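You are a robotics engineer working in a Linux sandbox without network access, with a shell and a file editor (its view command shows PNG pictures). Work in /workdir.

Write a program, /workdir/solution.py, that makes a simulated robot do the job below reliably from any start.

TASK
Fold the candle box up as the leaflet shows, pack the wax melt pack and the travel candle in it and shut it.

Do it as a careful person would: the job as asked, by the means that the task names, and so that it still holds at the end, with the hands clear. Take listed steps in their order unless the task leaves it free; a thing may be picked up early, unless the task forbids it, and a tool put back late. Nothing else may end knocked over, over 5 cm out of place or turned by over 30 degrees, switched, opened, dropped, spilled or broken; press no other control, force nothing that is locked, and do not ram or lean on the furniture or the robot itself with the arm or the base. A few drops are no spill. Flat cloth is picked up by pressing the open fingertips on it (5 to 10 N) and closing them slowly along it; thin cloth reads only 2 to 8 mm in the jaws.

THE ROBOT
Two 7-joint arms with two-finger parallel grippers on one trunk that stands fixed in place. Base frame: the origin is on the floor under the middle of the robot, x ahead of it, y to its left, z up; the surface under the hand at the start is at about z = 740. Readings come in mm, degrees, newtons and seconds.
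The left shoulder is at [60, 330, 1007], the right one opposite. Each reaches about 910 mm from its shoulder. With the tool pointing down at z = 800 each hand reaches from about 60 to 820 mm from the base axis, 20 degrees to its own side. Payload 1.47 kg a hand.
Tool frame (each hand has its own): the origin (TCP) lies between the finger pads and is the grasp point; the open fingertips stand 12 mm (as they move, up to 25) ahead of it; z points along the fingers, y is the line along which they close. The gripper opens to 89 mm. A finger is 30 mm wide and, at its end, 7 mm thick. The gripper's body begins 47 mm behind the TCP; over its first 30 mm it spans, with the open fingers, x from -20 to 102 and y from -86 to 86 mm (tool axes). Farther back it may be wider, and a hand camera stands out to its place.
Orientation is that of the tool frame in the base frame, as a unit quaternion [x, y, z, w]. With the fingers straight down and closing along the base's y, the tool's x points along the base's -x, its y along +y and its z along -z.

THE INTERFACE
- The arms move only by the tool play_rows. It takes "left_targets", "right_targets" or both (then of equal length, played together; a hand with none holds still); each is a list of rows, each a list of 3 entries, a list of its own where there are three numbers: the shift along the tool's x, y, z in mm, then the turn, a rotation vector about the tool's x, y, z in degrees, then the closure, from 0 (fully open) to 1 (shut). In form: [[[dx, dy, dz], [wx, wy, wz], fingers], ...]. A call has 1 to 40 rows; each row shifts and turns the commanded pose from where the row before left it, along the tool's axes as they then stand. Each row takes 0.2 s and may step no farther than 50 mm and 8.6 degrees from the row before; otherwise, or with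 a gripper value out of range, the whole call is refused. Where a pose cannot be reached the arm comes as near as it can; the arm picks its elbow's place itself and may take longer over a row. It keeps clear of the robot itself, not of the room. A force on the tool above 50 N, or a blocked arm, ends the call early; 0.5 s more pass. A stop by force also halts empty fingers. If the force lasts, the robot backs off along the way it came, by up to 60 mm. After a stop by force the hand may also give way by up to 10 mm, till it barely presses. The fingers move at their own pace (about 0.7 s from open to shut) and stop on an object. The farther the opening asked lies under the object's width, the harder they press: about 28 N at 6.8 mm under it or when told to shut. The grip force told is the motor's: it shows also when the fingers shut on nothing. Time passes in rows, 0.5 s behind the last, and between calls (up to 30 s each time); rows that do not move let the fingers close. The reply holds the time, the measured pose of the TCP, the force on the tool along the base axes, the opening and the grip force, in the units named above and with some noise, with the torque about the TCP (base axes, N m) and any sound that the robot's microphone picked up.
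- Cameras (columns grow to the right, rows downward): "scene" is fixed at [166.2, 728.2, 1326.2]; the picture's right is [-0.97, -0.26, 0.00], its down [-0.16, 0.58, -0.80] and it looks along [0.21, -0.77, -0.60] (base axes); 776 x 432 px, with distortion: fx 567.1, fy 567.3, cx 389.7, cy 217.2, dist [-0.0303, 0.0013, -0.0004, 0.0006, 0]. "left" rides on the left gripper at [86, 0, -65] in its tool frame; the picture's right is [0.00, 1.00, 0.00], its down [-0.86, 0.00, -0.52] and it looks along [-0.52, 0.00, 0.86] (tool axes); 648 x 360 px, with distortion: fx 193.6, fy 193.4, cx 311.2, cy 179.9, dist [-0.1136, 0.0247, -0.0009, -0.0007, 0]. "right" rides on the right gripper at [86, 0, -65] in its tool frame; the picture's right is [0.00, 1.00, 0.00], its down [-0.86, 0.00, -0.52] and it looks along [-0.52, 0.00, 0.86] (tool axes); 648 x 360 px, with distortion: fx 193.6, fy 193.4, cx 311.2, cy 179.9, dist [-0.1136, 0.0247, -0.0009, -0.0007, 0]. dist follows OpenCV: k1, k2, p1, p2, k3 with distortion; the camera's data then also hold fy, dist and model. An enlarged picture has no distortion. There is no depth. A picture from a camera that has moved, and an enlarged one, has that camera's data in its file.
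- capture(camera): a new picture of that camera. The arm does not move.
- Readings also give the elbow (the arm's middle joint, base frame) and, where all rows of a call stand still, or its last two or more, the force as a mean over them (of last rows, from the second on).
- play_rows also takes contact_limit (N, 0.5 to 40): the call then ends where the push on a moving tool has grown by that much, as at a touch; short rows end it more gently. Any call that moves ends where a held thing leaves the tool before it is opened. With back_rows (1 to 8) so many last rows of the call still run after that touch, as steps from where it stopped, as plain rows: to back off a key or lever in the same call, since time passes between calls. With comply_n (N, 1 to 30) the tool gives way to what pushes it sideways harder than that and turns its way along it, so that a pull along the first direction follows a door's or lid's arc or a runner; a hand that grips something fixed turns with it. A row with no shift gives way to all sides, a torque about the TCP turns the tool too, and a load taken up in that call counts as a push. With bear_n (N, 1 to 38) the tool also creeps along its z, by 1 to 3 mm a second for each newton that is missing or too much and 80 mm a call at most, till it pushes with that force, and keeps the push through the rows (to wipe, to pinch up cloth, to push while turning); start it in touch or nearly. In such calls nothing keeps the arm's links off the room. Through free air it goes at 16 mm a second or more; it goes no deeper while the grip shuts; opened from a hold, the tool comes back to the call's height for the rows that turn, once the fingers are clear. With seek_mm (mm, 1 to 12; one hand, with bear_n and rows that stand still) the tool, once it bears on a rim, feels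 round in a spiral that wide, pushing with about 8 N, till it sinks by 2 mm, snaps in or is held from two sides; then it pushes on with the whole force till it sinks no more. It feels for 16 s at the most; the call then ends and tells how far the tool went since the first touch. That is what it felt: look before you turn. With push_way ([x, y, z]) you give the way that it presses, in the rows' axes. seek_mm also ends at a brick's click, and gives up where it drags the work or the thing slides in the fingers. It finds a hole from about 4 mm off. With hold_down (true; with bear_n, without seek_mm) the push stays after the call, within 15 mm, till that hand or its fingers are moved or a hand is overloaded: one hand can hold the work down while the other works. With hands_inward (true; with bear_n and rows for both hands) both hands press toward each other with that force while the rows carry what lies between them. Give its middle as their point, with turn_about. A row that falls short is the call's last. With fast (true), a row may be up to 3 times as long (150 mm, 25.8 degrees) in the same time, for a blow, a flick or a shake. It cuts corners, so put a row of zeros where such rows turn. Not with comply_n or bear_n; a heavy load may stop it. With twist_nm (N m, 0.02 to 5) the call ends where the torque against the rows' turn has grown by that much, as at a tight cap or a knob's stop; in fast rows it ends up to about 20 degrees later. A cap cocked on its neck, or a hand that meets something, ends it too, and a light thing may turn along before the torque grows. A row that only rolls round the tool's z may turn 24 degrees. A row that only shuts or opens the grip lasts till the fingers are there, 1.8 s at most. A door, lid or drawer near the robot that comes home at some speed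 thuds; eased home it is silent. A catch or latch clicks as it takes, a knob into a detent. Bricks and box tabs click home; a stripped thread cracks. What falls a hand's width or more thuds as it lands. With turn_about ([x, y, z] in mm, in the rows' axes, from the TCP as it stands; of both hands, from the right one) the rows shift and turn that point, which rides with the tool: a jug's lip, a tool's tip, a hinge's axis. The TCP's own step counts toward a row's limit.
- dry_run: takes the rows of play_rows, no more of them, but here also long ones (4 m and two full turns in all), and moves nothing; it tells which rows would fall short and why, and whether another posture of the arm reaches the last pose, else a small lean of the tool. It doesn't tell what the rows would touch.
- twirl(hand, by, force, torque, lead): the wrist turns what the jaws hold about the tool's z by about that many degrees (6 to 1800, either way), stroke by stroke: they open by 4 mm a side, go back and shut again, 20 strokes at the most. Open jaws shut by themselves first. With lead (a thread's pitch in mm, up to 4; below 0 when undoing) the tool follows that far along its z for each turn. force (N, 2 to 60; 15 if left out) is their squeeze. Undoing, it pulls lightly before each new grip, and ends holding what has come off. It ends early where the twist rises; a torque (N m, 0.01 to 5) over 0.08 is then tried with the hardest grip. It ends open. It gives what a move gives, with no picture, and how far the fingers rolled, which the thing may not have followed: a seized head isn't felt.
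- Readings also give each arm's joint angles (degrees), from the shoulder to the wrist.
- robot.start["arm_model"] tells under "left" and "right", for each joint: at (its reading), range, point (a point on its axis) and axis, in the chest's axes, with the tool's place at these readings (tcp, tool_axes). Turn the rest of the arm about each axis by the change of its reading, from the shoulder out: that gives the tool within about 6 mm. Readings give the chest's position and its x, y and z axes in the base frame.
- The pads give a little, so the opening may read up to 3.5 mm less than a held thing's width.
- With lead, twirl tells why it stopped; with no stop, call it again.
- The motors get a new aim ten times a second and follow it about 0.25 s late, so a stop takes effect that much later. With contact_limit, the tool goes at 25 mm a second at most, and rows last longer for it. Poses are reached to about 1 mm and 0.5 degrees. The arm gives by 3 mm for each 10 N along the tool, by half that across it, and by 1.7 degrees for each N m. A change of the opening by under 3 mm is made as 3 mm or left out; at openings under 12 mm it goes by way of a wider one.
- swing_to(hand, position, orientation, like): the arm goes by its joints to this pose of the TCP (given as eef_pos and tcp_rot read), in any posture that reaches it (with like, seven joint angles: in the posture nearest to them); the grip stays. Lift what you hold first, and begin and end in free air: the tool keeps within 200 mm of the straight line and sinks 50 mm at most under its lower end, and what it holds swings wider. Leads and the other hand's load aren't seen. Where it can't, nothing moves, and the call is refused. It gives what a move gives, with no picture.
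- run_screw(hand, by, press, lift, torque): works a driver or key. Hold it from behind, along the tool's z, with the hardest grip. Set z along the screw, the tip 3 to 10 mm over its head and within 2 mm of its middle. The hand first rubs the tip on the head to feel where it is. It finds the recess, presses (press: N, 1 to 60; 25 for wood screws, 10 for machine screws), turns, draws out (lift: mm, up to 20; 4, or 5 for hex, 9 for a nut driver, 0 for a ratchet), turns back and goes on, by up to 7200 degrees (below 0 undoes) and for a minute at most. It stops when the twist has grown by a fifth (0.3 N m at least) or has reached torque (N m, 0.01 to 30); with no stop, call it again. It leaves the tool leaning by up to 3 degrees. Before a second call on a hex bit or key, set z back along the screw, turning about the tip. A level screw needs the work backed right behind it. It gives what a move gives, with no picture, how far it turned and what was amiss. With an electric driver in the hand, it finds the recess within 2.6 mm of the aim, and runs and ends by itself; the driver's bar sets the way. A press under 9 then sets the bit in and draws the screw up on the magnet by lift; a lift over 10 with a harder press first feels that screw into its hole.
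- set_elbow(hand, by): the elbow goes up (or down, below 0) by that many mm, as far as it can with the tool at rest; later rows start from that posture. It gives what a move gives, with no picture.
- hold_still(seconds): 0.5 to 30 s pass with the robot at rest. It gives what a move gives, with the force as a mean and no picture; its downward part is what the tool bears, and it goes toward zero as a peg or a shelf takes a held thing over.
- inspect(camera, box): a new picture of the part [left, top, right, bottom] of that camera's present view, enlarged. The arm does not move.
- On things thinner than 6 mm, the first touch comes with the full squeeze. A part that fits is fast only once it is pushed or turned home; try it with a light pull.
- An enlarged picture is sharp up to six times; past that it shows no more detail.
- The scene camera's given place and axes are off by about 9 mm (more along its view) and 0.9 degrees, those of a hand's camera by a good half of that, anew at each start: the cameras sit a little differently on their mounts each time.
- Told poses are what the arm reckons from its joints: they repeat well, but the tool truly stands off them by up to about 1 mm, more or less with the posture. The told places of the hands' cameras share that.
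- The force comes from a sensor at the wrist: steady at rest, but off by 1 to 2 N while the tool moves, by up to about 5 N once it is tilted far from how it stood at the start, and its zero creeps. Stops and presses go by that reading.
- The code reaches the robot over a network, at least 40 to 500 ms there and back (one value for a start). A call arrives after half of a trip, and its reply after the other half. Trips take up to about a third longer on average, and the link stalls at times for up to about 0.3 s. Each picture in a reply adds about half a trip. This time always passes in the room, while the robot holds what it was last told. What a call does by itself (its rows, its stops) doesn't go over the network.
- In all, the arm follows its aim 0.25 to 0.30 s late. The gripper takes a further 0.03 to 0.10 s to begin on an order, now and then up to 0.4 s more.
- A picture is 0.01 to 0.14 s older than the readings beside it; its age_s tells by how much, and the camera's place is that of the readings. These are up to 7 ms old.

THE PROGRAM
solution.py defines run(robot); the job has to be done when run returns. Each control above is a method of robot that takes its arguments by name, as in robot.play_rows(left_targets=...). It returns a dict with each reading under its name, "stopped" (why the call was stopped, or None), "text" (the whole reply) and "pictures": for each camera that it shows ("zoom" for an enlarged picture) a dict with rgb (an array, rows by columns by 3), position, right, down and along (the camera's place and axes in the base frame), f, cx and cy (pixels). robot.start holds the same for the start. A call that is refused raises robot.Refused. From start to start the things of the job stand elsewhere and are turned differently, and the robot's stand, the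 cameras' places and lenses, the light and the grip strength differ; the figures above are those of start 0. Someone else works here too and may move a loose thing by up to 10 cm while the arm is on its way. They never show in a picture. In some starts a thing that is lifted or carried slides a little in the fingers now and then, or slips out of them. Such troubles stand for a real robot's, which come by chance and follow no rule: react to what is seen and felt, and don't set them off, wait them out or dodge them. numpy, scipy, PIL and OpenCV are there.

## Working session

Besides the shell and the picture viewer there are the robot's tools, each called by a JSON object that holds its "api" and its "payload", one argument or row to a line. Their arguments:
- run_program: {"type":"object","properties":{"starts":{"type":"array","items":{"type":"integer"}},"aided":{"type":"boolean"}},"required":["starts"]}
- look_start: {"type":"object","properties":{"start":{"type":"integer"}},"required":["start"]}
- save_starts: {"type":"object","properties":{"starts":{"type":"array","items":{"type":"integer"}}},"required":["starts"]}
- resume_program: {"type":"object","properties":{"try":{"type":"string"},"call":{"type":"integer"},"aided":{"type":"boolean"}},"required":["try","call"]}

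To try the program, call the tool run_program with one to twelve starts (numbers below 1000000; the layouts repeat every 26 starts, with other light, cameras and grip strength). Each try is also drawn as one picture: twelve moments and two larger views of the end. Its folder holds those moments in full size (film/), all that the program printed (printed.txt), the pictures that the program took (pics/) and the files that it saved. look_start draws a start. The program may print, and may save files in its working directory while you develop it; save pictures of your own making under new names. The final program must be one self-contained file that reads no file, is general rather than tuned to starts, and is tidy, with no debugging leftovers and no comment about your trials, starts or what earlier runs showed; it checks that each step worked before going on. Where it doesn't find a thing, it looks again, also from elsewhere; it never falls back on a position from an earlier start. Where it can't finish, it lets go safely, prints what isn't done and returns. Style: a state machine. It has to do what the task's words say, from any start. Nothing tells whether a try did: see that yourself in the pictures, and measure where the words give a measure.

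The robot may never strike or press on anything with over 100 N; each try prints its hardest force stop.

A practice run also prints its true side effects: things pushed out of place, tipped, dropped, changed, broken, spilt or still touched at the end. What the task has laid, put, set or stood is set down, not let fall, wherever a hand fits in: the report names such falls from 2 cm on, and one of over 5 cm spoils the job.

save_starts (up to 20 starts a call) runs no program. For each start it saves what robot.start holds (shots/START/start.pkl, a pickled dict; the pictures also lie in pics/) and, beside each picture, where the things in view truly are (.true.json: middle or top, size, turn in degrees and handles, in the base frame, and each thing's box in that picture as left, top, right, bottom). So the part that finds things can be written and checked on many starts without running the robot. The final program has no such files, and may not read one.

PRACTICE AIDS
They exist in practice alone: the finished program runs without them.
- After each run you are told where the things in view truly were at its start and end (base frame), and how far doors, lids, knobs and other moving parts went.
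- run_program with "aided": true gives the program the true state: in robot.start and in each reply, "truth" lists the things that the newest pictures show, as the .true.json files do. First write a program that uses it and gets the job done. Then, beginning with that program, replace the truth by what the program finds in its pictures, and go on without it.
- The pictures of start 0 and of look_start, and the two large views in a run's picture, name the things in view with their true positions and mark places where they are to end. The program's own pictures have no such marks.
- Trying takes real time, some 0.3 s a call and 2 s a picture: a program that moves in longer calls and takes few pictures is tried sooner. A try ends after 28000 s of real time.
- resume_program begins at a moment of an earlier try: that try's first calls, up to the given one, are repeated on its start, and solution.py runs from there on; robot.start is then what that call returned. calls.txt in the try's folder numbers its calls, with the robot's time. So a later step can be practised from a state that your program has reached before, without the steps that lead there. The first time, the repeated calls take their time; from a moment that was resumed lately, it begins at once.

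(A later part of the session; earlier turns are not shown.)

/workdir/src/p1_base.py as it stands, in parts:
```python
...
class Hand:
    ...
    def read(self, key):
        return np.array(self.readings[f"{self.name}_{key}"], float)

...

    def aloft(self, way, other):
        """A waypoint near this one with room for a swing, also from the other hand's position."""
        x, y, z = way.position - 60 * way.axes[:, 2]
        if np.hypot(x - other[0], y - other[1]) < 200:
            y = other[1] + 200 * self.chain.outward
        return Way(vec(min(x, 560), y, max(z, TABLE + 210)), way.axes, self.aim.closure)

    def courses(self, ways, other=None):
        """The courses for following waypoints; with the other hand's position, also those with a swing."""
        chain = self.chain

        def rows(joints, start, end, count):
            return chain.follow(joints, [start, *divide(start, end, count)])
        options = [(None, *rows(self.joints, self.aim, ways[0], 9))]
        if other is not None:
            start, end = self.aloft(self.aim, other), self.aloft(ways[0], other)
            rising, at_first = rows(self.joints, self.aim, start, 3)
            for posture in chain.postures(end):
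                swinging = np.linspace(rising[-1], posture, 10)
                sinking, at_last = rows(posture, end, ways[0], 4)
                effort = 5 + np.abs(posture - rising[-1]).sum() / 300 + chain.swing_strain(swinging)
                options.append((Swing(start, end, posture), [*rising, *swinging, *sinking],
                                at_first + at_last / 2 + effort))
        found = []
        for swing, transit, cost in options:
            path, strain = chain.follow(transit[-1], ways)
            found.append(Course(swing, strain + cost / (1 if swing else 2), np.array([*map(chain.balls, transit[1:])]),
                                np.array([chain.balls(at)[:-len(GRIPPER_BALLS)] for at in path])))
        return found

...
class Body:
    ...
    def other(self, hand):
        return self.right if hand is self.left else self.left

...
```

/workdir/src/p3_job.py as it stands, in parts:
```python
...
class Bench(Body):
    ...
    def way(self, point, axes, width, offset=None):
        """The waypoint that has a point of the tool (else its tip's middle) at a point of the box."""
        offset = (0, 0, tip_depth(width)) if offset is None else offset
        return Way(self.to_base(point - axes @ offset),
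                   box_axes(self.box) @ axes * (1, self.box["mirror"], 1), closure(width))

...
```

```bash
cd /workdir; cat src/dev_tail.py src/fake.py src/build.sh dev/allfake.sh dev/brief.sh; (timeout 570 sh dev/allfake.sh > /tmp/allfake.txt 2>&1; cat /tmp/allfake.txt)
```

```text
# ============================================================================ DEV HARNESS
import pickle, time, os, traceback
np.set_printoptions(precision=1, suppress=True, linewidth=250)
SHORT = {'left side':'LS','right side':'RS','left front ear':'LFE','right front ear':'RFE','left back ear':'LBE','right back ear':'RBE','front wall':'FW','wall top':'WT','inner wall':'IW','back wall':'BW','lid':'LID','left lid wing':'LW','right lid wing':'RW','lid flap':'FL'}
def hinge_of(name, m):
    near, far = ('right', 'left') if m > 0 else ('left', 'right')
    n = name.replace(near, 'near').replace(far, 'far').replace(' side', '').replace('lid wing', 'wing').replace('lid flap', 'flap')
    return {'front wall': 'front', 'wall top': 'top', 'inner wall': 'inner', 'back wall': 'back'}.get(n, n)
class Dev(Job):
    TRUTH = False; STOP = None
    def __init__(s, robot):
        s.lines = []; s.n = 0; s.truth = {}; s.shown = {}; s.state = '-'; s.t0 = time.time(); s.shots = []; s.nlook = 0
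        for t in robot.start.get('truth') or []: s.truth[t['name']] = t
        Job.__init__(s, robot)
    def log(s, *a):
        s.lines.append(re.sub(r'\. ', ' ', re.sub(r'\[ +', '[', re.sub(r' +', ' ', ' '.join(str(x) for x in a)))).replace('.]', ']'))
        open('log.txt', 'w').write('\n'.join(s.lines) + '\n')
    def call(s, control, **k):
        s.n += 1
        try: r = Job.call(s, control, **k)
        except Failed as e: s.log('#%d' % s.n, control, 'REFUSED', e); s.n -= 1; raise
        s.cur = {t['name']: t for t in r.get('truth') or []}; s.truth.update(s.cur)
        if control == 'capture':
            s.shots.append({a: b for a, b in s.readings.items() if a not in ('pictures', 'arm_model')} | {'picture': r['pictures'][k['camera']], 'camera': k['camera']})
            return r
        out = []
        for name, v in s.cur.items():
            if 'now' in v and name[11:] in SHORT:
                key = SHORT[name[11:]]
                if abs(v['now'] - s.shown.get(key, 0)) >= 1.5: out.append('%s=%.0f' % (key, v['now'])); s.shown[key] = v['now']
        fs = bs = ''
        for name in ('yellow t-shirt', 'towel', 'box leaflet', 'wax melt pack', 'travel candle'):
            if name in s.cur:
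                c = vec(*s.cur[name]['centre'])
                if np.abs(c - s.shown.setdefault('_' + name, c)).max() > 3: out.append('%s%s' % (name[-6:], c.round().astype(int))); s.shown['_' + name] = c
        if 'mirror' in s.box:
            b = s.cur.get('candle box')
            if b:
                v = np.r_[s.to_box(vec(*b['centre'])) - (0, 0, 1.3), (b['yaw'] - s.box['yaw'] + 180) % 360 - 180, b['tilt']]
                if np.abs(v).max() > 1.6: bs = 'box%s' % v.round().astype(int)
            for h in (s.front, s.rear):
                if np.linalg.norm(h.force) > 1.5: fs += ' %s%s@%s' % ('F' if h is s.front else 'K', s.push(h), s.tip(h).round().astype(int))
                if 1 < h.width < 12 or (h.width > 12 and h.read('gripper_force') > 3): fs += ' w%.1f' % h.width
        for h in s.hands:
            mg = np.minimum(h.joints - h.chain.low, h.chain.high - h.joints)
            if (mg.min() < 8 or abs(h.joints[5]) < 15) and (h.name + '_targets' in k): fs += ' %sq%s' % (h.name[0], h.joints.round().astype(int))
        extra = [l[:130] for l in r['text'].split('\n') if any(w in l for w in ('leant', 'sound', 'heard', 'click', 'short', 'stopped', 'itself'))]
        who = ''.join('F' if h is s.front else 'K' for h in s.hands if h.name + '_targets' in k or k.get('hand') == h.name)
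        what = {'play_rows': 'bear' if 'bear_n' in k else '', 'hold_still': 'wait', 'swing_to': 'swing'}[control]
        line = [f for f in traceback.extract_stack() if f.name in STATES or f.name in ('fold_side', 'fold_ears', 'pack', 'lift_far_edge', 'let_go')]
        s.log('#%d t%.0f' % (s.n, r['t']), 'L%d' % line[-1].lineno if line else '', who + what, fs, ' '.join(out), bs, '; '.join(extra))
        return r
    def true_box(s):
        t = s.truth; c = t.get('candle box')
        if not c: return None
        b = dict(s.box); m = b.get('mirror', 1)
        for name, v in t.items():
            if 'now' in v and name[11:] in SHORT: b[hinge_of(name[11:], m)] = v['now']
        yaw, o = c['yaw'], vec(*c['centre'][:2]); P, Q = [(0, 0)], [o]
        L = {'left side': (-69, 0), 'right side': (69, 0), 'front wall': (0, -64), 'back wall': (0, 64)}
        if abs(b['back']) < 4 and abs(b['lid']) < 4: L.update({'lid': (0, 103), 'lid flap': (0, 221)})
        for k, p in L.items():
            if 'candle box ' + k in s.fresh: P.append(p); Q.append(s.fresh['candle box ' + k]['pivot'][:2])
        b['rise'] = 0.
        if s.state == 'crease_near_side' and c['tilt'] > 0:
            b['rise'] = float(np.degrees(np.arcsin((c['centre'][2] - 741.3) / 69))); b['near'] = 0.
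        P, Q = np.array(P, float), np.array(Q, float); P[:, 0] = m * 69 + (P[:, 0] - m * 69) * cosd(b['rise'])
        if len(P) >= 4:
            H = (P - P.mean(0)).T @ (Q - Q.mean(0)); yaw = np.degrees(np.arctan2(H[0, 1] - H[1, 0], H[0, 0] + H[1, 1]))
        o = Q.mean(0) - turn(UP, yaw)[:2, :2] @ P.mean(0)
        b.update(x=o[0], y=o[1], yaw=yaw); return b
    def look(s, *hands):
        s.shots = []; before = dict(s.box); views = Job.look(s, *hands); s.fresh = {}
        for shot in s.shots: s.fresh.update({t['name']: t for t in shot.get('truth') or []})
        s.nlook += 1
        pickle.dump(dict(shots=s.shots, state=s.state, box=before, loose=getattr(s, 'loose', None), forms=list(getattr(s, 'forms', ())), true=s.true_box(), truth=s.truth, call=s.n,
                         cams={h.name: (c.error.copy(), c.white) for h, c in s.cameras.items()}), open('look_%03d.pkl' % s.nlook, 'wb'))
        return views
    def compare(s, tag, keys=()):
        t = s.true_box()
        if t is None: return s.log(tag, vec(s.box['x'], s.box['y'], s.box['yaw']), {k: round(s.box[k]) for k in keys})
        d = box_axes(s.box).T @ (s.box['x'] - t['x'], s.box['y'] - t['y'], 0)
        s.log(tag, vec(d[0], d[1], (s.box['yaw'] - t['yaw'] + 180) % 360 - 180), ' '.join('%s %.0f/%.0f' % (k, s.box[k], t[k]) for k in keys))
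    def locate(s, *forms, **loose):
        s.loose = loose; s.forms = forms
        if not s.TRUTH:
            try: views = Job.locate(s, *forms, **loose)
            except Failed: s.log('  loc%d %.2f' % (s.nlook, np.divide(*s.last.agreement.sum(0)))); raise
            finally: s.loose = None
            s.compare('  loc%d %.2f' % (s.nlook, np.divide(*s.last.agreement.sum(0))), [*loose, *(k for k in ('near wing', 'flap', 'inner') if forms and k in forms[0])]); return views
        prior = dict(s.box); s.step_back, keep = (lambda: (_ for _ in ()).throw(Failed('unsure'))), s.step_back
        got = []; s.look = lambda *h: got.append(Dev.look(s, *h)) or got[-1]
        try: Job.locate(s, *forms, **loose); s.compare('  shadow%d' % s.nlook, loose)
        except Failed: s.log('  shadow%d unsure' % s.nlook)
        del s.look, s.step_back; s.loose = None
        t = s.true_box(); s.box = prior; s.box.update({k: t[k] for k in ('x', 'y', 'yaw', *loose, *(forms[0] if forms else ()))})
        return got[-1]
    def calibrate(s, views):
        ok = Job.calibrate(s, views); s.compare('calib %s' % ok); s.log(*(c.error for c in s.cameras.values())); return ok
    def seek(s, item, views):
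        t = s.truth.get(item.name)
        try: p = Job.seek(s, item, views)
        except Failed:
            if not s.TRUTH: raise
            p = None
        if t:
            t = s.truth[item.name]; s.log('  seek', item.name, p and vec(p['x'] - t['centre'][0], p['y'] - t['centre'][1], (p['yaw'] - t['yaw'] + 90) % 180 - 90))
            if s.TRUTH: p = dict(x=t['centre'][0], y=t['centre'][1], z=TABLE, yaw=t['yaw'])
        return p
    def save(s):
        pickle.dump(dict(box=s.box, items={k: v[1] for k, v in s.items.items()}, edge=s.edge, snag=s.snag, middle=s.middle, region=s.region, room=s.right.chain.elbow_room, model={k: s.robot.start.get(k) for k in ('arm_model',)},
                         cams={h.name: (c.error, c.white) for h, c in s.cameras.items()}, aims={h.name: tuple(h.aim) for h in s.hands}, state=s.state, n=s.n, truth=s.truth, shown=s.shown), open('state_%03d.pkl' % s.n, 'wb'))
    def restore(s, d):
        s.box, s.edge, s.middle, s.region, s.right.chain.elbow_room, s.n = d['box'], d['edge'], d['middle'], d['region'], d['room'], d['n']
        s.box.setdefault('pitch', 0.); s.snag = d.get('snag')
        s.items = {i.name: (i, d['items'][i.name]) for i in (WAX, CANDLE) if i.name in d['items']}
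        s.front, s.rear = s.hands[::s.box['mirror']]; s.truth = d['truth'] | s.truth; s.shown = d['shown']; s.saved = d['cams']
        for h in s.hands: h.aim = Way(*d['aims'][h.name])
    def view(s, hand, picture):
        if hand not in s.cameras and hasattr(s, 'saved'):
            c = s.cameras[hand] = Camera(picture); c.error, c.white = s.saved[hand.name]
        return Job.view(s, hand, picture)
STATES = [k for k, f in vars(Job).items() if callable(f) and f.__code__.co_argcount == 1 and k not in ('run', 'look_for_snag')]
def wrap(name):
    def f(s):
        if s.STOP == name: s.log('STOP'); s.state = name; s.save(); return 'done'
        s.state = name; s.log('==', name, '#%d t%.0f real%.0f' % (s.n, s.readings['t'], time.time() - s.t0), '' if s.snag is None else s.snag); s.save()
        try: return getattr(Job, name)(s)
        except Failed as e: s.log('FAILED', e); raise
    return f
for _k in STATES: setattr(Dev, _k, wrap(_k))
def run(robot):
    Dev.TRUTH, Dev.STOP, Dev.TRIES = CONFIG.get('truth', False), CONFIG.get('stop'), CONFIG.get('tries', 3)
    state = 'survey'
    if 'resume' in CONFIG:
        d = pickle.load(open(CONFIG['resume'], 'rb')); robot.start.update(d['model']); state = CONFIG.get('state', d['state'])
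    s = Dev(robot); s.log('wall clock', time.strftime('%H:%M:%S', time.gmtime()))
    if 'resume' in CONFIG: s.restore(d)
    try: s.run(state)
    except Exception: s.log(traceback.format_exc()); raise
    finally: s.log('end real%.0f' % (time.time() - s.t0), time.strftime('%H:%M:%S', time.gmtime()), 'edge', s.edge, s.middle, {k: round(v) for k, v in s.shown.items() if k[0] != '_'})
"kinematic-only robot: checks reach, strain and code paths for the layouts"
import sys,pickle,json,glob,os
os.makedirs('/tmp/fake',exist_ok=True); os.chdir('/tmp/fake')
exec(open('/workdir/src/p1_base.py').read()+open('/workdir/src/p2_vision.py').read()+open('/workdir/src/p3_job.py').read())
import traceback
OFF=len((open('/workdir/src/p1_base.py').read()+open('/workdir/src/p2_vision.py').read()).split('\n'))-1
np.set_printoptions(precision=0,suppress=True,linewidth=200)
tp=pickle.load(open('/workdir/dev/trueposes.pkl','rb'))
EDGE=[200,250,250,300,300,250,300,200,300,250,200,250,200,250,300,300,350,350,250,200,300,300,300,250,350,250]
class Fake:
    class Refused(Exception): pass
    def __init__(s,n):
        s.start=pickle.load(open(f'/workdir/shots/{n}/start.pkl','rb')); s.ch={h:Chain(s.start,h) for h in('left','right')}
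        s.q={h:np.array(s.start[h+'_joint angles']) for h in s.ch}; s.w={h:88.8 for h in s.ch}; s.t=0; s.cmd={h:s.ch[h].forward(s.q[h])[:2] for h in s.ch}; s.rec=[]; s.bad=[]
    def reply(s,text=''):
        r=dict(stopped=None,text=text+'click',t=s.t)
        for h in s.ch:
            p,R,_,_=s.ch[h].forward(s.q[h]); r[h+'_eef_pos']=p; r[h+'_tcp_rot']=Rotation.from_matrix(R).as_quat(); r[h+'_joint angles']=s.q[h]; r[h+'_grip_width']=s.w[h]
        return r
    def where(s):
        st=traceback.extract_stack(); f=[f for f in st if f.name in ST][-1]; g=[f for f in st if f.name in ST or f.name in ('fold_side','fold_ears','pack','lift_far_edge')][-1]; return f.name,g.lineno-OFF
    def play_rows(s,**k):
        w=s.where(); n=max(len(k.get(h+'_targets',[])) for h in s.ch); assert n<=40
        for i in range(n):
            for h in s.ch:
                if h+'_targets' not in k: continue
                d,r,g=k[h+'_targets'][i]
                assert np.linalg.norm(d)<=50 and (np.linalg.norm(r)<=8.6 or np.linalg.norm(r[:2])<.02 and np.linalg.norm(d)<.02),(d,r)
                p,R=s.cmd[h]; s.cmd[h]=(p+R@d,R@Rotation.from_rotvec(r,degrees=True).as_matrix()); s.w[h]=88.8*(1-g)
                q=s.ch[h].solve(Way(*s.cmd[h],0),s.q[h])
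                if q is None: s.bad.append((*w,h))
                else: s.q[h]=q
            s.rec.append((*w,s.q['left'].copy(),s.q['right'].copy(),s.w['left'],s.w['right']))
        s.t+=.2*n+.8; return s.reply()
    def hold_still(s,seconds): s.t+=seconds+.3; return s.reply()
    def swing_to(s,hand,position,orientation,like):
        w=s.where(); q0=s.q[hand]
        for t in np.linspace(0,1,12)[1:]:
            s.q[hand]=q0+t*(np.array(like)-q0); s.rec.append((w[0],-w[1],s.q['left'].copy(),s.q['right'].copy(),s.w['left'],s.w['right']))
        s.q[hand]=np.array(like); s.cmd[hand]=(np.array(position),Rotation.from_quat(orientation).as_matrix()); s.t+=7; s.sw.append([f for f in traceback.extract_stack() if f.name in ST][-1].name+hand[0].upper()); return s.reply()
ST=[k for k,f in vars(Job).items() if callable(f) and f.__code__.co_argcount==1 and k!='look_for_snag']
import time
class J(Job):
    TRIES=1
    def __getattribute__(s,k): return (lambda:'done') if k==os.environ.get('STOP') else object.__getattribute__(s,k)
    def locate(s,*f,**k):
        if f:
            s.nc=getattr(s,'nc',0)+1; s.box.update([WALL_LOCKED,WINGS_IN,FLAP_IN,{**FLAP_IN,'lid':92}][s.nc-1])
        return []
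    def check_packed(s,*a): pass
    def look_for_snag(s): s.snag=None
    def look(s,*h): return []
    def require(s,*a): pass
    def push(s,h): return vec(0,0,-50)
    def feel(s,hand,way_at,depth,*a): s.move(hand,way_at(depth)); return depth
    def seek(s,item,v): return s.items[item.name][1]
    def survey(s):
        c,yaw=tp[s.n]; s.box.update(x=c[0],y=c[1],yaw=yaw); m=s.box['mirror']=1 if cosd(yaw)<0 else -1
        for sw in(175,270): s.spread_hands(c[0],c[1],sw)
        s.front,s.rear=s.hands[::m]; T={}
        for f in glob.glob(f'/workdir/shots/{s.n}/pics/*.true.json'):
            j=json.load(open(f))
            for t in (j if isinstance(j,list) else j.get('things',j.get('truth',[]))): T[t['name']]=t
        ry={0:86,17:86,22:86,11:36,20:36,9:T['wax melt pack']['centre'][1]+160}.get(s.n) or T['yellow t-shirt']['centre'][1]-350; mid=ry-24
        s.right.chain.elbow_room=s.robot.ch['right'].elbow_room=510-mid; s.edge=EDGE[s.n]; s.middle=mid
        for it in(WAX,CANDLE): t=T[it.name]; s.items[it.name]=it,dict(x=t['centre'][0],y=t['centre'][1],z=740,yaw=t['yaw'])
        if s.n in(1,2,3,4,5,12,15,23,25): s.snag=vec(s.edge+140,mid+{2:349,25:349,4:330}.get(s.n,305),740)
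        f=os.environ.get('FROM')
        if f:
            s.box.update(s.work_place(400,90,112),near=77,far=77); s.robot.rec.clear()
            if f.startswith(('pack','tuck')): s.box.update(s.work_place(440,130,95),back=46,flap=54); s.nc=1
            if f=='crease_lid': s.nc=1
        return f or 'crease_near_side'
    def take_course(s,hand,way,courses):
        if os.environ.get('V'): print(s.robot.where() if 0 else [f.lineno-OFF for f in traceback.extract_stack() if f.name in ST or f.name in('fold_side','fold_ears','pack')][-1],hand.name,way.position,*['\n    %.0f %s'%(c.cost,c.swing and c.swing.posture) for c in courses[:int(os.environ['V'])]])
        Job.take_course(s,hand,way,courses)
def find_item(*a,**k): return None
Hand.width=property(lambda s: float(s.read('grip_width'))+(4 if 45<s.read('grip_width')<51 else 0))
for n in map(int,sys.argv[1:]):
    r=Fake(n); r.sw=[]; j=J(r); j.n=n; j.run()
    pickle.dump(dict(rec=r.rec,bad=r.bad,sw=r.sw,t=r.t,middle=j.middle,mirror=j.box['mirror']),open(f'/tmp/fake/rec{n}.pkl','wb'))
#!/bin/sh
# build.sh final | build.sh "truth=True, stop='x'"
cd /workdir/src
cat p1_base.py p2_vision.py p3_job.py > ../solution.py
if [ "$1" != final ]; then cat dev_tail.py >> ../solution.py; echo "CONFIG = dict($1)" >> ../solution.py; fi
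python -m py_compile ../solution.py
cd /workdir; export OMP_NUM_THREADS=1; python src/fake.py 0 1 2 3 4 5 6 7 8 9 10 11 12 > /tmp/f1.txt 2>&1 & python src/fake.py 13 14 15 16 17 18 19 20 21 22 23 24 25 > /tmp/f2.txt 2>&1; wait; cat /tmp/f1.txt /tmp/f2.txt | grep -v "folded, packed" | head -20; python dev/rep.py | cut -c1-${1:-200}
# brief.sh RUN : states, failures, ends
for d in /workdir/runs/$1_*; do echo "$(basename $d): $(grep -E '^==|FAILED|^end|Error|wall clock' $d/log.txt | sed -E 's/^== //; s/ t[0-9]+ real[0-9]+//; s/^end (real[0-9]+).*/\1/; s/fold_//; s/crease_/c_/; s/_side//' | tr '\n' ' ' | cut -c1-${2:-900})"; done
survey wall 5 12#4(:-799) 13#11(:-799) 17#5(:-799) 17#21(:-799) 20#20(:-799)
crease_near_side gap 4 -30#24(fore-wrist:256) -5#13(body-cam:256) 3#17(fore-wrist:256) 6#16(body-cam:256)
crease_near_side wall 2 17#20(:-256) 21#11(:-256)
fold_near_side lim 1 13#8(L4:376)
fold_near_side j6 2 0#5(R:380) 0#19(R:379)
fold_near_side gap 1 -4#24(upper-wrist:378)
crease_far_side lim 2 9#20(R4:327) 12#8(L1:332)
fold_front_ears lim 6 -45#5(R7:421) 8#0(L4:413) 11#13(L4:413) 12#7(L4:413) 12#12(L4:413) 13#1(L4:413)
fold_front_ears wall 4 -32#13(:407) -14#1(:407) -5#12(:407) 1#5(:407)
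fold_back_ears lim 1 -45#5(R7:407)
fold_back_ears wall 1 -16#5(:407)
fold_front_wall lim 1 11#0(L4:448)
fold_front_wall j6 4 9#18(R:465) 10#10(R:465) 11#14(R:450) 11#22(R:450)
fold_front_wall gap 1 14#22(wrist-body:492)
fold_front_wall wall 1 17#4(:-448)
crease_lid lim 11 7#14(R7:560) 7#22(R7:560) 10#0(R7:560) 10#10(R7:558) 11#1(R7:558) 11#12(R7:558)
crease_lid wall 3 14#19(:558) 17#17(:549) 17#24(:549)
pack_candle gap 2 13#2(wrist-plug:639) 13#25(wrist-plug:639)
tuck_wings lim 11 9#14(L4:710) 9#22(L4:710) 10#0(L4:710) 10#7(L4:710) 10#10(L4:710) 10#13(L4:710)
check_lid lim 1 12#14(L4:719)
t 618.6538461538468 swings 10.346153846153847
```

```bash
cd /workdir; cat dev/rep.py; export OMP_NUM_THREADS=1; V=3 STOP=fold_back_ears python src/fake.py 13 2>&1 | tail -22; python dev/rep.py 13
```

```text
"report on fake records: worst cases per state"
import sys,pickle,glob; sys.path.insert(0,'/workdir/dev')
exec(open('/workdir/src/p1_base.py').read())
from clear import *
from multiprocessing import Pool
np.set_printoptions(precision=0,suppress=True,linewidth=200)
def one(n):
    d=pickle.load(open(f'/tmp/fake/rec{n}.pkl','rb')); st=pickle.load(open(f'/workdir/shots/{n}/start.pkl','rb')); ch=[Chain(st,h) for h in('left','right')]; out={}
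    def put(*k,v,x): out[k]=min(out.get(k,(1e9,)),(round(float(v)),n,x))
    last=[None,None]; S=[None,None]
    for i,(state,line,ql,qr,wl,wr) in enumerate(d['rec']):
        if i%2 and i+1<len(d['rec']) and d['rec'][i+1][1]==line: continue
        for k,(q,w) in enumerate(((ql,wl),(qr,wr))):
            if last[k] is not None and np.array_equal(last[k],q): continue
            last[k]=q; S[k]=spheres(ch[k],q,w); m=np.minimum(q-ch[k].low,ch[k].high-q)
            if line>0: put(state,'lim',v=m.min(),x=f'{"LR"[k]}{m.argmin()+1}:{line}'); put(state,'j6',v=abs(q[5]),x=f'{"LR"[k]}:{line}')
            if k: _,_,P,A=ch[1].forward(q); put(state,'wall',v=551-d['middle']-(-P[3,1]+85*abs(A[3,1])+55),x=f':{line}')
        g=gap(*S); put(state,'gap' if line>0 else 'swinggap',v=g[0],x=f'{g[1]}-{g[2]}:{line}')
    return out,d
if __name__=='__main__':
    ns=[int(a) for a in sys.argv[1:]] or range(26); R=Pool(2).map(one,ns); T={}
    for out,d in R:
        for k,v in out.items(): T.setdefault(k,[]).append(v)
    LIM=dict(lim=14,j6=12,wall=22,gap=15,swinggap=5)
    for k,v in T.items():
        v=sorted(v); b=[x for x in v if x[0]<LIM[k[1]]]
        if b: print(k[0],k[1],len(b),' '.join('%d#%d(%s)'%x for x in b[:6]))
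    for n,(o,d) in zip(ns,R):
        if d['bad']: print('UNREACHABLE',n,sorted(set(d['bad'])))
    print('t',np.mean([d['t'] for o,d in R]),'swings',np.mean([len(d['sw']) for o,d in R]))
    1 None
376 right [266. 105. 867.] 
    1 None
327 left [470. 194. 894.] 
    9 [-34.   5.  53. 114.  -2.  73. 104.] 
    10 [-17.   4.  35. 114.  -0.  73. 102.] 
    12 [122. -47. -83. 111. -41.  88. 135.]
327 right [291.  93. 864.] 
    3 None
376 left [486. 102. 867.] 
    2 None
376 right [329.  92. 864.] 
    2 None
407 right [367. -25. 874.] 
    2794 [  5. -21.  26. 140.  22.  56. 108.] 
    2805 [ -9. -25.  39. 140.  29.  59. 102.] 
    2806 [ 29. -19.   4. 141.  12.  54. 116.]
407 left [298. 200. 875.] 
    14 [ 13. -41.  13. 154.  10.  67. 110.] 
    15 [  1. -44.  24. 154.  17.  69. 102.] 
    17 [ 27. -40.   1. 154.   1.  66. 118.]
The box is folded, packed and shut.
crease_near_side gap 1 -5#13(body-cam:256)
fold_front_ears lim 1 11#13(L4:413)
fold_front_ears wall 1 -32#13(:407)
t 207.30000000000007 swings 3.0
```

```bash
cd /workdir; export OMP_NUM_THREADS=1; V=3 STOP=fold_front_wall python src/fake.py 5 2>&1 | tail -32; python dev/rep.py 5
```

```text
    27 [ 51.  -1.   7. 124.  -7.  48. -56.]
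327 left [474. 167. 894.] 
    13 [-15.   7.  36. 111.  -0.  73. 111.] 
    14 [-30.   9.  52. 111.  -3.  73. 113.] 
    17 [ -0.   6.  21. 111.   2.  73. 110.]
327 right [307.  47. 864.] 
    7 None
376 left [519.  52. 867.] 
    13 None 
    29 [ 27.  49.  -7.  47.  17. 112. 114.] 
    29 [ 16.  50.  18.  48.   1. 110. 121.]
376 right [362.  42. 864.] 
    14 None 
    21 [-14. -50.  47. 153.  34.  56. -82.] 
    22 [ 24. -35.  13. 155.  -2.  48. -54.]
407 right [400. -75. 874.] 
    3701 None 
    20804 [ 28. -18.  -4. 140.  10.  55. 109.] 
    20807 [ -3. -20.  25. 139.  21.  57.  99.]
407 left [331. 150. 875.] 
    3319 [ 32. -27.   2. 146.   1.  62. 123.] 
    3319 None 
    3323 [  3. -31.  28. 145.  16.  64. 110.]
407 left [400. 189. 874.] 
    3274 None 
    3278 [ 92. -56. -63. 139. -43.  72. 145.] 
    3278 [  2. -22.  13. 142.  17.  58.  95.]
407 right [331. -36. 875.] 
    3274 [ 61. -12. -13. 133.  -3.  59. 140.] 
    3274 [ 44. -12.   3. 133.   1.  59. 137.] 
    3275 [ 30. -13.  16. 133.   4.  60. 134.]
The box is folded, packed and shut.
survey wall 1 17#5(:-799)
fold_near_side j6 1 0#5(R:380)
fold_front_ears lim 1 -45#5(R7:421)
fold_front_ears wall 1 1#5(:407)
fold_back_ears lim 1 -45#5(R7:407)
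fold_back_ears wall 1 -16#5(:407)
t 284.7000000000001 swings 4.0
```

```bash
cd /workdir; cat dev/ed.py; python - <<'E'
exec(open('/workdir/dev/ed.py').read())
p='/workdir/src/p1_base.py'
s=open(p).read()
s=s.replace('''    def aloft(self, way, other):
        """A waypoint near this one with room for a swing, also from the other hand's position."""
        x, y, z = way.position - 60 * way.axes[:, 2]
        if np.hypot(x - other[0], y - other[1]) < 200:
            y = other[1] + 200 * self.chain.outward
''','''    def aloft(self, way, other, room=200):
        """A waypoint near this one with room for a swing, also from the other hand's position."""
        x, y, z = way.position - 60 * way.axes[:, 2]
        if np.hypot(x - other[0], y - other[1]) < room:
            y = other[1] + room * self.chain.outward
''')
s=s.replace('''            start, end = self.aloft(self.aim, other), self.aloft(ways[0], other)
            rising, at_first = rows(self.joints, self.aim, start, 3)
''','''            for room in (200, 120, 0):
                start = self.aloft(self.aim, other, room)
                rising, at_first = rows(self.joints, self.aim, start, 3)
                if at_first < 20:
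                    break
            end = self.aloft(ways[0], other)
''')
open(p,'w').write(s)
E
export OMP_NUM_THREADS=1; V=3 STOP=fold_front_wall python src/fake.py 5 13 2>&1 | grep -A3 ^407; python dev/rep.py 5 13
```

```text
def sub(s,a,b,n=1):
    assert s.count(a)>=1,a
    assert n!=1 or s.count(a)==1,('many',a)
    return s.replace(a,b)
def cut(s,a,b,new):
    i=s.index(a); j=s.index(b,i); return s[:i]+new+s[j:]
407 right [400. -75. 874.] 
    22 [ 28. -18.  -4. 140.  10.  55. 109.] 
    25 [ -3. -20.  25. 139.  21.  57.  99.] 
    29 [-14. -22.  35. 139.  26.  59.  96.]
407 left [331. 150. 875.] 
    13 [ 32. -27.   2. 146.   1.  62. 123.] 
    14 None 
    18 [  3. -31.  28. 145.  16.  64. 110.]
407 left [400. 189. 874.] 
    5 None
407 right [331. -36. 875.] 
    5 None
The box is folded, packed and shut.
-803 right [465. -75. 960.] 
--
407 right [367. -25. 874.] 
    20 [  5. -21.  26. 140.  22.  56. 108.] 
    31 [ -9. -25.  39. 140.  29.  59. 102.] 
    60 [ 29. -19.   4. 141.  12.  54. 116.]
407 left [298. 200. 875.] 
    14 [ 13. -41.  13. 154.  10.  67. 110.] 
    15 [  1. -44.  24. 154.  17.  69. 102.] 
    17 [ 27. -40.   1. 154.   1.  66. 118.]
407 left [367. 239. 874.] 
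    12 None
407 right [298.  14. 875.] 
    12 None
The box is folded, packed and shut.
survey wall 1 17#5(:-803)
crease_near_side gap 1 -5#13(body-cam:256)
fold_near_side j6 1 0#5(R:380)
fold_front_ears lim 1 11#13(L4:413)
t 267.4000000000001 swings 3.5
```

```bash
cd /workdir; sh src/build.sh "truth=False, tries=2"
```

```text
(no output)
```

{"api": "run_program", "payload": {
  "starts": [2,5,0,3],
  "aided": true
}}

```text
start 2: the program ran to its end; ended at 132 s after 75 calls; force stops 0; side effects: none; picture: runs/059_start2/film.png
truly, at the start (base frame, mm): candle box middle [404.0, 38.0, 742.0], turned 15.0 degrees; wax melt pack middle [552.0, -231.0, 752.0], turned 91.0 degrees; candle box inside top [404.0, 40.0, 743.0], turned 15.0 degrees; travel candle middle [553.0, 74.0, 754.0], turned -53.0 degrees; candle box right lid wing middle [437.0, 218.0, 743.0], turned to -0.0 degrees (shut 90.0, open 0.0); candle box right back ear middle [468.0, 141.0, 742.0], turned to -0.0 degrees (shut 90.0, open 0.0); candle box lid middle [362.0, 195.0, 743.0], turned to 0.2 degrees (shut 90.0, open 0.0); candle box back wall middle [382.0, 119.0, 742.0], turned to 0.4 degrees (shut 90.0, open 0.0); yellow t-shirt middle [390.0, 336.0, 768.0], its own corners (two of the hem, then the upper outer ends) [[327.0, 354.0, 742.0], [356.0, 267.0, 741.0], [386.0, 240.0, 741.0], [346.0, 418.0, 741.0]], the middle of its top edge [490.0, 315.0, 742.0], 21% lying open; candle box right side middle [490.0, 61.0, 742.0], turned to -0.0 degrees (shut 90.0, open 0.0); candle box lid flap middle [343.0, 266.0, 744.0], turned to -0.0 degrees (shut 90.0, open 0.0); candle box left front ear middle [341.0, -67.0, 742.0], turned to 0.1 degrees (shut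 90.0, open 0.0); candle box inner wall middle [438.0, -87.0, 742.0], turned to 0.0 degrees (shut 90.0, open 0.0); candle box wall top middle [432.0, -65.0, 742.0], turned to 0.0 degrees (shut 90.0, open 0.0); candle box front wall middle [426.0, -43.0, 742.0], turned to 0.1 degrees (shut 90.0, open 0.0); candle box left lid wing middle [285.0, 177.0, 743.0], turned to -0.0 degrees (shut 90.0, open 0.0)
truly, at the end (base frame, mm): candle box middle [383.0, -78.0, 742.0], turned 1.0 degrees; wax melt pack middle [552.0, -231.0, 752.0], turned 91.0 degrees; candle box inside top [383.0, -76.0, 743.0], turned 1.0 degrees; travel candle middle [553.0, 74.0, 754.0], turned -53.0 degrees; candle box left side middle [309.0, -79.0, 761.0], turned to 75.1 degrees (shut 90.0, open 0.0); candle box left front ear middle [311.0, -164.0, 760.0], turned to 0.1 degrees (shut 90.0, open 0.0); candle box left back ear middle [308.0, 4.0, 761.0], turned to -0.5 degrees (shut 90.0, open 0.0); candle box front wall middle [385.0, -162.0, 742.0], turned to 1.0 degrees (shut 90.0, open 0.0); candle box lid flap middle [380.0, 158.0, 746.0], turned to 0.0 degrees (shut 90.0, open 0.0); candle box back wall middle [382.0, 6.0, 743.0], turned to 0.5 degrees (shut 90.0, open 0.0); candle box wall top middle [385.0, -185.0, 742.0], turned to 0.1 degrees (shut 90.0, open 0.0); yellow t-shirt middle [385.0, 308.0, 760.0], its own corners (two of the hem, then the upper outer ends) [[306.0, 331.0, 742.0], [318.0, 260.0, 743.0], [428.0, 135.0, 741.0], [356.0, 420.0, 741.0]], the middle of its top edge [483.0, 289.0, 744.0], 25% lying open; candle box inner wall middle [385.0, -207.0, 742.0], turned to 0.1 degrees (shut 90.0, open 0.0); candle box right lid wing middle [460.0, 88.0, 744.0], turned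 to -0.0 degrees (shut 90.0, open 0.0); candle box lid middle [381.0, 84.0, 744.0], turned to 0.3 degrees (shut 90.0, open 0.0); candle box left lid wing middle [302.0, 86.0, 745.0], turned to 1.4 degrees (shut 90.0, open 0.0)
truly, parts that move: candle box right lid wing turns from 90 (shut) to 0 (open) degrees: -0 at the start, -0 to -0 on the way, -0 at the end; candle box right back ear turns from 90 (shut) to 0 (open) degrees: -0 at the start, -0 to -0 on the way, -0 at the end; candle box lid turns from 90 (shut) to 0 (open) degrees: 0.2 at the start, -0.2 to 4.5 on the way, 0.3 at the end; candle box back wall turns from 90 (shut) to 0 (open) degrees: 0.4 at the start, -0.2 to 9.3 on the way, 0.5 at the end; candle box right side turns from 90 (shut) to 0 (open) degrees: -0 at the start, -0 to 7.1 on the way, 1.2 at the end; candle box lid flap turns from 90 (shut) to 0 (open) degrees: -0 at the start, -0 to -0 on the way, 0 at the end; candle box left front ear turns from 90 (shut) to 0 (open) degrees: 0.1 at the start, 0.1 to 0.7 on the way, 0.1 at the end; candle box inner wall turns from 90 (shut) to 0 (open) degrees: 0 at the start, 0 to 0.1 on the way, 0.1 at the end
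Not done: free blank and the steps after it.

start 5: the program ran to its end; ended at 138 s after 74 calls; force stops 0; side effects: none; picture: runs/059_start5/film.png
truly, at the start (base frame, mm): candle box middle [420.0, 140.0, 742.0], turned -152.0 degrees; wax melt pack middle [593.0, -189.0, 752.0], turned -172.0 degrees; candle box inside top [421.0, 138.0, 744.0], turned -152.0 degrees; travel candle middle [591.0, 170.0, 754.0], turned -70.0 degrees; candle box right lid wing middle [429.0, -43.0, 742.0], turned to 0.0 degrees (shut 90.0, open 0.0); towel middle [419.0, -311.0, 759.0], its own corners [[326.0, -314.0, 741.0], [409.0, -355.0, 741.0], [543.0, -332.0, 741.0], [490.0, -306.0, 772.0]], 20% lying open; candle box lid flap middle [532.0, -68.0, 742.0], turned to -0.0 degrees (shut 90.0, open 0.0); candle box front wall middle [380.0, 213.0, 743.0], turned to 0.2 degrees (shut 90.0, open 0.0); candle box wall top middle [369.0, 233.0, 743.0], turned to 0.0 degrees (shut 90.0, open 0.0); candle box inner wall middle [358.0, 253.0, 743.0], turned to 0.0 degrees (shut 90.0, open 0.0); candle box left front ear middle [457.0, 256.0, 743.0], turned to -0.0 degrees (shut 90.0, open 0.0); candle box left side middle [498.0, 182.0, 742.0], turned to -0.0 degrees (shut 90.0, open 0.0); candle box lid middle [497.0, -3.0, 742.0], turned to 0.2 degrees (shut 90.0, open 0.0); yellow t-shirt middle [390.0, 386.0, 768.0], its own corners (two of the hem, then the upper outer ends) [[327.0, 404.0, 742.0], [356.0, 317.0, 742.0], [386.0, 291.0, 741.0], [346.0, 468.0, 741.0]], the middle of its top edge [490.0, 365.0, 742.0], 20% lying open; candle box right front ear middle [302.0, 172.0, 743.0], turned to -0.0 degrees (shut 90.0, open 0.0); candle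 box right back ear middle [382.0, 25.0, 742.0], turned to 0.3 degrees (shut 90.0, open 0.0)
truly, at the end (base frame, mm): candle box middle [397.0, 69.0, 742.0], turned -179.0 degrees; wax melt pack middle [593.0, -189.0, 752.0], turned -172.0 degrees; candle box inside top [397.0, 67.0, 744.0], turned -179.0 degrees; travel candle middle [591.0, 170.0, 754.0], turned -70.0 degrees; candle box right side middle [323.0, 67.0, 761.0], turned to 75.6 degrees (shut 90.0, open 0.0); candle box right back ear middle [325.0, -16.0, 760.0], turned to 0.8 degrees (shut 90.0, open 0.0); candle box right front ear middle [321.0, 152.0, 762.0], turned to -1.3 degrees (shut 90.0, open 0.0); yellow t-shirt middle [398.0, 365.0, 761.0], its own corners (two of the hem, then the upper outer ends) [[330.0, 407.0, 742.0], [347.0, 309.0, 742.0], [440.0, 219.0, 741.0], [356.0, 468.0, 741.0]], the middle of its top edge [496.0, 359.0, 742.0], 24% lying open; candle box back wall middle [399.0, -15.0, 742.0], turned to 0.4 degrees (shut 90.0, open 0.0); candle box front wall middle [395.0, 152.0, 743.0], turned to 0.6 degrees (shut 90.0, open 0.0); candle box wall top middle [395.0, 175.0, 744.0], turned to -0.3 degrees (shut 90.0, open 0.0); candle box right lid wing middle [322.0, -98.0, 742.0], turned to 1.4 degrees (shut 90.0, open 0.0); candle box inner wall middle [394.0, 198.0, 744.0], turned to -0.5 degrees (shut 90.0, open 0.0); candle box lid middle [401.0, -94.0, 742.0], turned to 0.2 degrees (shut 90.0, open 0.0); candle box left side middle [486.0, 71.0, 743.0], turned to 1.2 degrees (shut 90.0, open 0.0); candle box left back ear middle [487.0, -12.0, 742.0], turned to 1.1 degrees (shut 90.0, open 0.0)
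truly, parts that move: candle box right lid wing turns from 90 (shut) to 0 (open) degrees: 0 at the start, 0 to 2.7 on the way, 1.4 at the end; candle box lid flap turns from 90 (shut) to 0 (open) degrees: -0 at the start, -0 to -0 on the way, -0 at the end; candle box front wall turns from 90 (shut) to 0 (open) degrees: 0.2 at the start, 0.1 to 2.5 on the way, 0.6 at the end; candle box wall top turns from 90 (shut) to 0 (open) degrees: 0 at the start, -0.4 to 1 on the way, -0.3 at the end; candle box inner wall turns from 90 (shut) to 0 (open) degrees: 0 at the start, -0.5 to 0.8 on the way, -0.5 at the end; candle box left front ear turns from 90 (shut) to 0 (open) degrees: -0 at the start, -0 to -0 on the way, -0 at the end; candle box left side turns from 90 (shut) to 0 (open) degrees: -0 at the start, -0 to 5.5 on the way, 1.2 at the end; candle box lid turns from 90 (shut) to 0 (open) degrees: 0.2 at the start, 0 to 1.3 on the way, 0.2 at the end
free_blank: the right hand's fingers are 7.8 mm apart, not 2.6.
Not done: free blank and the steps after it.

start 0: the program ran to its end; ended at 630 s after 327 calls; force stops 0; side effects: none; picture: runs/059_start0/film.png
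truly, at the start (base frame, mm): candle box middle [325.0, 135.0, 741.0], turned -172.0 degrees; wax melt pack middle [508.0, -74.0, 752.0], turned -130.0 degrees; candle box inside top [325.0, 134.0, 743.0], turned -172.0 degrees; travel candle middle [535.0, 172.0, 754.0], turned -81.0 degrees; candle box left lid wing middle [426.0, -17.0, 741.0], turned to 0.0 degrees (shut 90.0, open 0.0); candle box left back ear middle [424.0, 65.0, 741.0], turned to 0.0 degrees (shut 90.0, open 0.0); candle box lid middle [347.0, -25.0, 741.0], turned to -0.0 degrees (shut 90.0, open 0.0); candle box lid flap middle [358.0, -99.0, 741.0], turned to 0.0 degrees (shut 90.0, open 0.0); box leaflet middle [688.0, 72.0, 873.0], turned -91.0 degrees; candle box back wall middle [337.0, 52.0, 741.0], turned to -0.0 degrees (shut 90.0, open 0.0); candle box left side middle [413.0, 148.0, 741.0], turned to -0.0 degrees (shut 90.0, open 0.0); candle box right lid wing middle [270.0, -39.0, 741.0], turned to 0.0 degrees (shut 90.0, open 0.0); candle box left front ear middle [401.0, 232.0, 741.0], turned to -0.0 degrees (shut 90.0, open 0.0); candle box right back ear middle [249.0, 41.0, 741.0], turned to 0.0 degrees (shut 90.0, open 0.0); candle box wall top middle [310.0, 241.0, 741.0], turned to 0.0 degrees (shut 90.0, open 0.0); candle box inner wall middle [307.0, 263.0, 741.0], turned to 0.0 degrees (shut 90.0, open 0.0)
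truly, at the end (base frame, mm): candle box middle [454.0, 128.0, 741.0], turned -178.0 degrees; travel candle middle [423.0, 121.0, 757.0], turned -79.0 degrees; candle box lid flap middle [452.0, 187.0, 796.0], turned to 55.0 degrees (shut 90.0, open 0.0); candle box wall top middle [452.0, 189.0, 781.0], turned to 75.8 degrees (shut 90.0, open 0.0); candle box front wall middle [452.0, 192.0, 761.0], turned to 89.5 degrees (shut 90.0, open 0.0); candle box lid middle [454.0, 118.0, 793.0], turned to 82.1 degrees (shut 90.0, open 0.0); candle box left lid wing middle [520.0, 126.0, 780.0], turned to 86.0 degrees (shut 90.0, open 0.0); candle box right lid wing middle [389.0, 122.0, 780.0], turned to 86.4 degrees (shut 90.0, open 0.0); candle box left side middle [524.0, 130.0, 761.0], turned to 88.1 degrees (shut 90.0, open 0.0); candle box right side middle [385.0, 125.0, 761.0], turned to 88.7 degrees (shut 90.0, open 0.0); box leaflet middle [688.0, 72.0, 873.0], turned -91.0 degrees; candle box back wall middle [456.0, 62.0, 761.0], turned to 85.4 degrees (shut 90.0, open 0.0); yellow t-shirt middle [340.0, 436.0, 768.0], its own corners (two of the hem, then the upper outer ends) [[277.0, 454.0, 742.0], [306.0, 367.0, 742.0], [336.0, 340.0, 741.0], [296.0, 518.0, 741.0]], the middle of its top edge [440.0, 415.0, 742.0], 20% lying open; folded yellow t-shirt middle [620.0, 428.0, 771.0], turned -89.0 degrees; folded yellow t-shirt middle [630.0, 432.0, 750.0], turned -91.0 degrees; towel middle [369.0, -261.0, 759.0], its own corners [[276.0, -264.0, 741.0], [359.0, -305.0, 741.0], [493.0, -282.0, 741.0], [440.0, -256.0, 772.0]], 20% lying open
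truly, parts that move: candle box left lid wing turns from 90 (shut) to 0 (open) degrees: 0 at the start, -0.1 to 95.2 on the way, 86 at the end; candle box left back ear turns from 90 (shut) to 0 (open) degrees: 0 at the start, 0 to 141.8 on the way, 89 at the end; candle box lid turns from 90 (shut) to 0 (open) degrees: -0 at the start, -0.9 to 82.5 on the way, 82.1 at the end; candle box lid flap turns from 90 (shut) to 0 (open) degrees: 0 at the start, 0 to 99.7 on the way, 55 at the end; candle box back wall turns from 90 (shut) to 0 (open) degrees: -0 at the start, -0.9 to 90.7 on the way, 85.4 at the end; candle box left side turns from 90 (shut) to 0 (open) degrees: -0 at the start, -0 to 125.7 on the way, 88.1 at the end; candle box right lid wing turns from 90 (shut) to 0 (open) degrees: 0 at the start, 0 to 99.7 on the way, 86.4 at the end; candle box left front ear turns from 90 (shut) to 0 (open) degrees: -0 at the start, -0 to 142 on the way, 89.5 at the end
Not done: tuck flap and the steps after it.

start 3: the program ran to its end; ended at 652 s after 352 calls; force stops 0; side effects: none; picture: runs/059_start3/film.png
truly, at the start (base frame, mm): candle box middle [426.0, 49.0, 742.0], turned 174.0 degrees; wax melt pack middle [608.0, -228.0, 752.0], turned -159.0 degrees; candle box inside top [426.0, 48.0, 744.0], turned 174.0 degrees; travel candle middle [607.0, 34.0, 754.0], turned -85.0 degrees; candle box lid flap middle [403.0, -186.0, 742.0], turned to -0.0 degrees (shut 90.0, open 0.0); candle box left lid wing middle [489.0, -122.0, 742.0], turned to -0.0 degrees (shut 90.0, open 0.0); candle box inner wall middle [439.0, 178.0, 744.0], turned to 0.0 degrees (shut 90.0, open 0.0); candle box wall top middle [437.0,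 156.0, 743.0], turned to 0.0 degrees (shut 90.0, open 0.0); candle box front wall middle [435.0, 133.0, 743.0], turned to 0.3 degrees (shut 90.0, open 0.0); yellow t-shirt middle [440.0, 286.0, 768.0], its own corners (two of the hem, then the upper outer ends) [[377.0, 304.0, 742.0], [406.0, 217.0, 742.0], [437.0, 189.0, 741.0], [396.0, 368.0, 741.0]], the middle of its top edge [540.0, 265.0, 742.0], 21% lying open; candle box lid middle [410.0, -112.0, 742.0], turned to 0.3 degrees (shut 90.0, open 0.0); candle box right front ear middle [347.0, 143.0, 743.0], turned to -0.0 degrees (shut 90.0, open 0.0); candle box left front ear middle [523.0, 125.0, 743.0], turned to -0.0 degrees (shut 90.0, open 0.0); towel middle [469.0, -411.0, 759.0], its own corners [[376.0, -414.0, 741.0], [459.0, -455.0, 741.0], [593.0, -432.0, 741.0], [540.0, -406.0, 772.0]], 20% lying open; candle box left back ear middle [506.0, -42.0, 742.0], turned to 0.2 degrees (shut 90.0, open 0.0); candle box right side middle [338.0, 58.0, 742.0], turned to -0.0 degrees (shut 90.0, open 0.0)
truly, at the end (base frame, mm): candle box inside top [445.0, 61.0, 743.0], turned 180.0 degrees; candle box wall top middle [445.0, 124.0, 781.0], turned to 80.3 degrees (shut 90.0, open 0.0); candle box front wall middle [445.0, 127.0, 761.0], turned to 89.3 degrees (shut 90.0, open 0.0); candle box inner wall middle [445.0, 120.0, 762.0], turned to 98.5 degrees (shut 90.0, open 0.0); yellow t-shirt middle [440.0, 282.0, 764.0], its own corners (two of the hem, then the upper outer ends) [[377.0, 305.0, 742.0], [404.0, 215.0, 742.0], [422.0, 166.0, 741.0], [396.0, 368.0, 741.0]], the middle of its top edge [540.0, 265.0, 742.0], 22% lying open; candle box lid middle [445.0, 57.0, 778.0], turned to 94.5 degrees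 (shut 90.0, open 0.0); candle box right lid wing middle [379.0, 59.0, 764.0], turned to 87.0 degrees (shut 90.0, open 0.0); candle box right side middle [375.0, 63.0, 761.0], turned to 89.4 degrees (shut 90.0, open 0.0); candle box left lid wing middle [510.0, 58.0, 764.0], turned to 87.0 degrees (shut 90.0, open 0.0); candle box left side middle [514.0, 63.0, 761.0], turned to 89.4 degrees (shut 90.0, open 0.0); candle box back wall middle [444.0, -2.0, 761.0], turned to 87.7 degrees (shut 90.0, open 0.0); box leaflet middle [795.0, -103.0, 873.0], turned -90.0 degrees; folded yellow t-shirt middle [720.0, 278.0, 771.0], turned -89.0 degrees; folded yellow t-shirt middle [730.0, 282.0, 750.0], turned -91.0 degrees; towel middle [469.0, -411.0, 759.0], its own corners [[376.0, -414.0, 741.0], [459.0, -455.0, 741.0], [593.0, -432.0, 741.0], [540.0, -406.0, 772.0]], 20% lying open
truly, parts that move: candle box lid flap turns from 90 (shut) to 0 (open) degrees: -0 at the start, -0.3 to 99.8 on the way, 85.1 at the end; candle box left lid wing turns from 90 (shut) to 0 (open) degrees: -0 at the start, -0.5 to 95.3 on the way, 87 at the end; candle box inner wall turns from 90 (shut) to 0 (open) degrees: 0 at the start, 0 to 121.8 on the way, 98.5 at the end; candle box wall top turns from 90 (shut) to 0 (open) degrees: 0 at the start, -0.1 to 84.1 on the way, 80.3 at the end; candle box front wall turns from 90 (shut) to 0 (open) degrees: 0.3 at the start, -1.1 to 91.6 on the way, 89.3 at the end; candle box lid turns from 90 (shut) to 0 (open) degrees: 0.3 at the start, -0.6 to 94.5 on the way, 94.5 at the end; candle box right front ear turns from 90 (shut) to 0 (open) degrees: -0 at the start, -0.6 to 142 on the way, 89.5 at the end; candle box left front ear turns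 from 90 (shut) to 0 (open) degrees: -0 at the start, -0.3 to 142.4 on the way, 89.5 at the end
fold_front_wall: the right hand's fingers are 0.0 mm apart, not 2.6.
Not done: tuck flap and the steps after it.
```

```bash
cd /workdir; sh dev/brief.sh 059; grep -A40 "== free_blank" runs/059_start2/log.txt | cut -c1-220 | head -60
```

```text
059_start0: wall clock 10:29:11 survey #0  c_near #8  near #30  c_far #47  far #71  front_ears #88  back_ears #110  front_wall #132  check_front_wall #171  c_lid #180  pack_wax #214  pack_candle #235  make_room #256  tuck_wings #264  check_lid #291  tuck_flap #295  check_lid #307  tuck_flap #311  check_lid #323  real1487 
059_start2: wall clock 10:29:11 survey #0  c_near #8 [380 312 740] near #32 [380 312 740] free_blank #49 [380 312 740] free_blank #62 [420 192 740] real1122 
059_start3: wall clock 10:29:11 survey #0  c_near #8 [444 216 740] near #32 [444 216 740] free_blank #49 [444 216 740] c_far #62  far #84  front_ears #101  back_ears #122  front_wall #144  FAILED the right hand's fingers are 0.0 mm apart, not 2.6 check_front_wall #160  front_wall #164  check_front_wall #200  c_lid #207  pack_wax #239  pack_candle #260  tuck_wings #281  check_lid #306  tuck_flap #310  check_lid #322  press_lid #326  check_lid #332  tuck_flap #336  check_lid #348  real1857 
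059_start5: wall clock 10:29:11 survey #0  c_near #8 [392 320 740] near #29 [392 320 740] free_blank #46 [392 320 740] FAILED the right hand's fingers are 7.8 mm apart, not 2.6 free_blank #61 [392 320 740] real1046 
== free_blank #49 t86 real379 [380 312 740]
#50 t91 L1166 K -shirt[379 329 764] box[1 -1 2 0 1] 
#51 t93 L1166 F box[1 -1 2 0 1] 
 loc9 0.74 [-1 1.9 -0.1] 
#54 t96 L1168 F box[1 -2 2 0 1] 
#55 t97 L1169 F w2.9 LS=79 BW=3 box[0 -1 2 0 1] 
#56 t99 L1170 K w2.9 
#57 t102 L1171 Kbear w2.9 K[-0.5 -0.7 -9.5]@[-53 272 13] -shirt[380 329 758] 
#58 t107 L1173 F w3.2 K[-0.1 0.5 -9.2]@[1 390 12] BW=0 -shirt[387 311 759] box[0 -2 2 1 1] 
#59 t109 L1175 K w2.9 box[0 -1 2 0 1] 
#60 t112 L1176 KF LS=75 LID=0 box[0 0 2 2 1] 
 loc10 0.79 [-1.3 0.4 -0.2] 
== free_blank #62 t112 real798 [420 192 740]
#63 t113 L1166 K box[1 0 2 1 1] 
#64 t114 L1166 F box[1 0 2 1 1] 
 loc11 0.82 [-1.6 -0.1 -0 ] 
#67 t116 L1168 F box[1 0 2 1 1] 
#68 t117 L1169 F w2.9 LS=79 
#69 t119 L1170 K w2.9 
#70 t122 L1171 Kbear w2.9 K[-2.3 -0.7 -10 ]@[-41 270 6] 
#71 t128 L1173 F F[-0.1 0.5 -2.3]@[73 -10 19] w3.2 K[-1.8 -0.7 -9.9]@[-36 271 6] 
#72 t130 L1175 K F[0.3 0.1 -2.6]@[72 -10 19] w3.2 
#73 t132 L1176 KF LS=75 
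 loc12 0.89 [-1.2 -0.2 -0.1] 
end real1122 10:47:53 edge 248.0 -34.0 {'LS': 75, 'RS': 1, 'BW': 0, 'LW': 1, 'LID': 0, 'FW': 1, 'LBE': 0}
```

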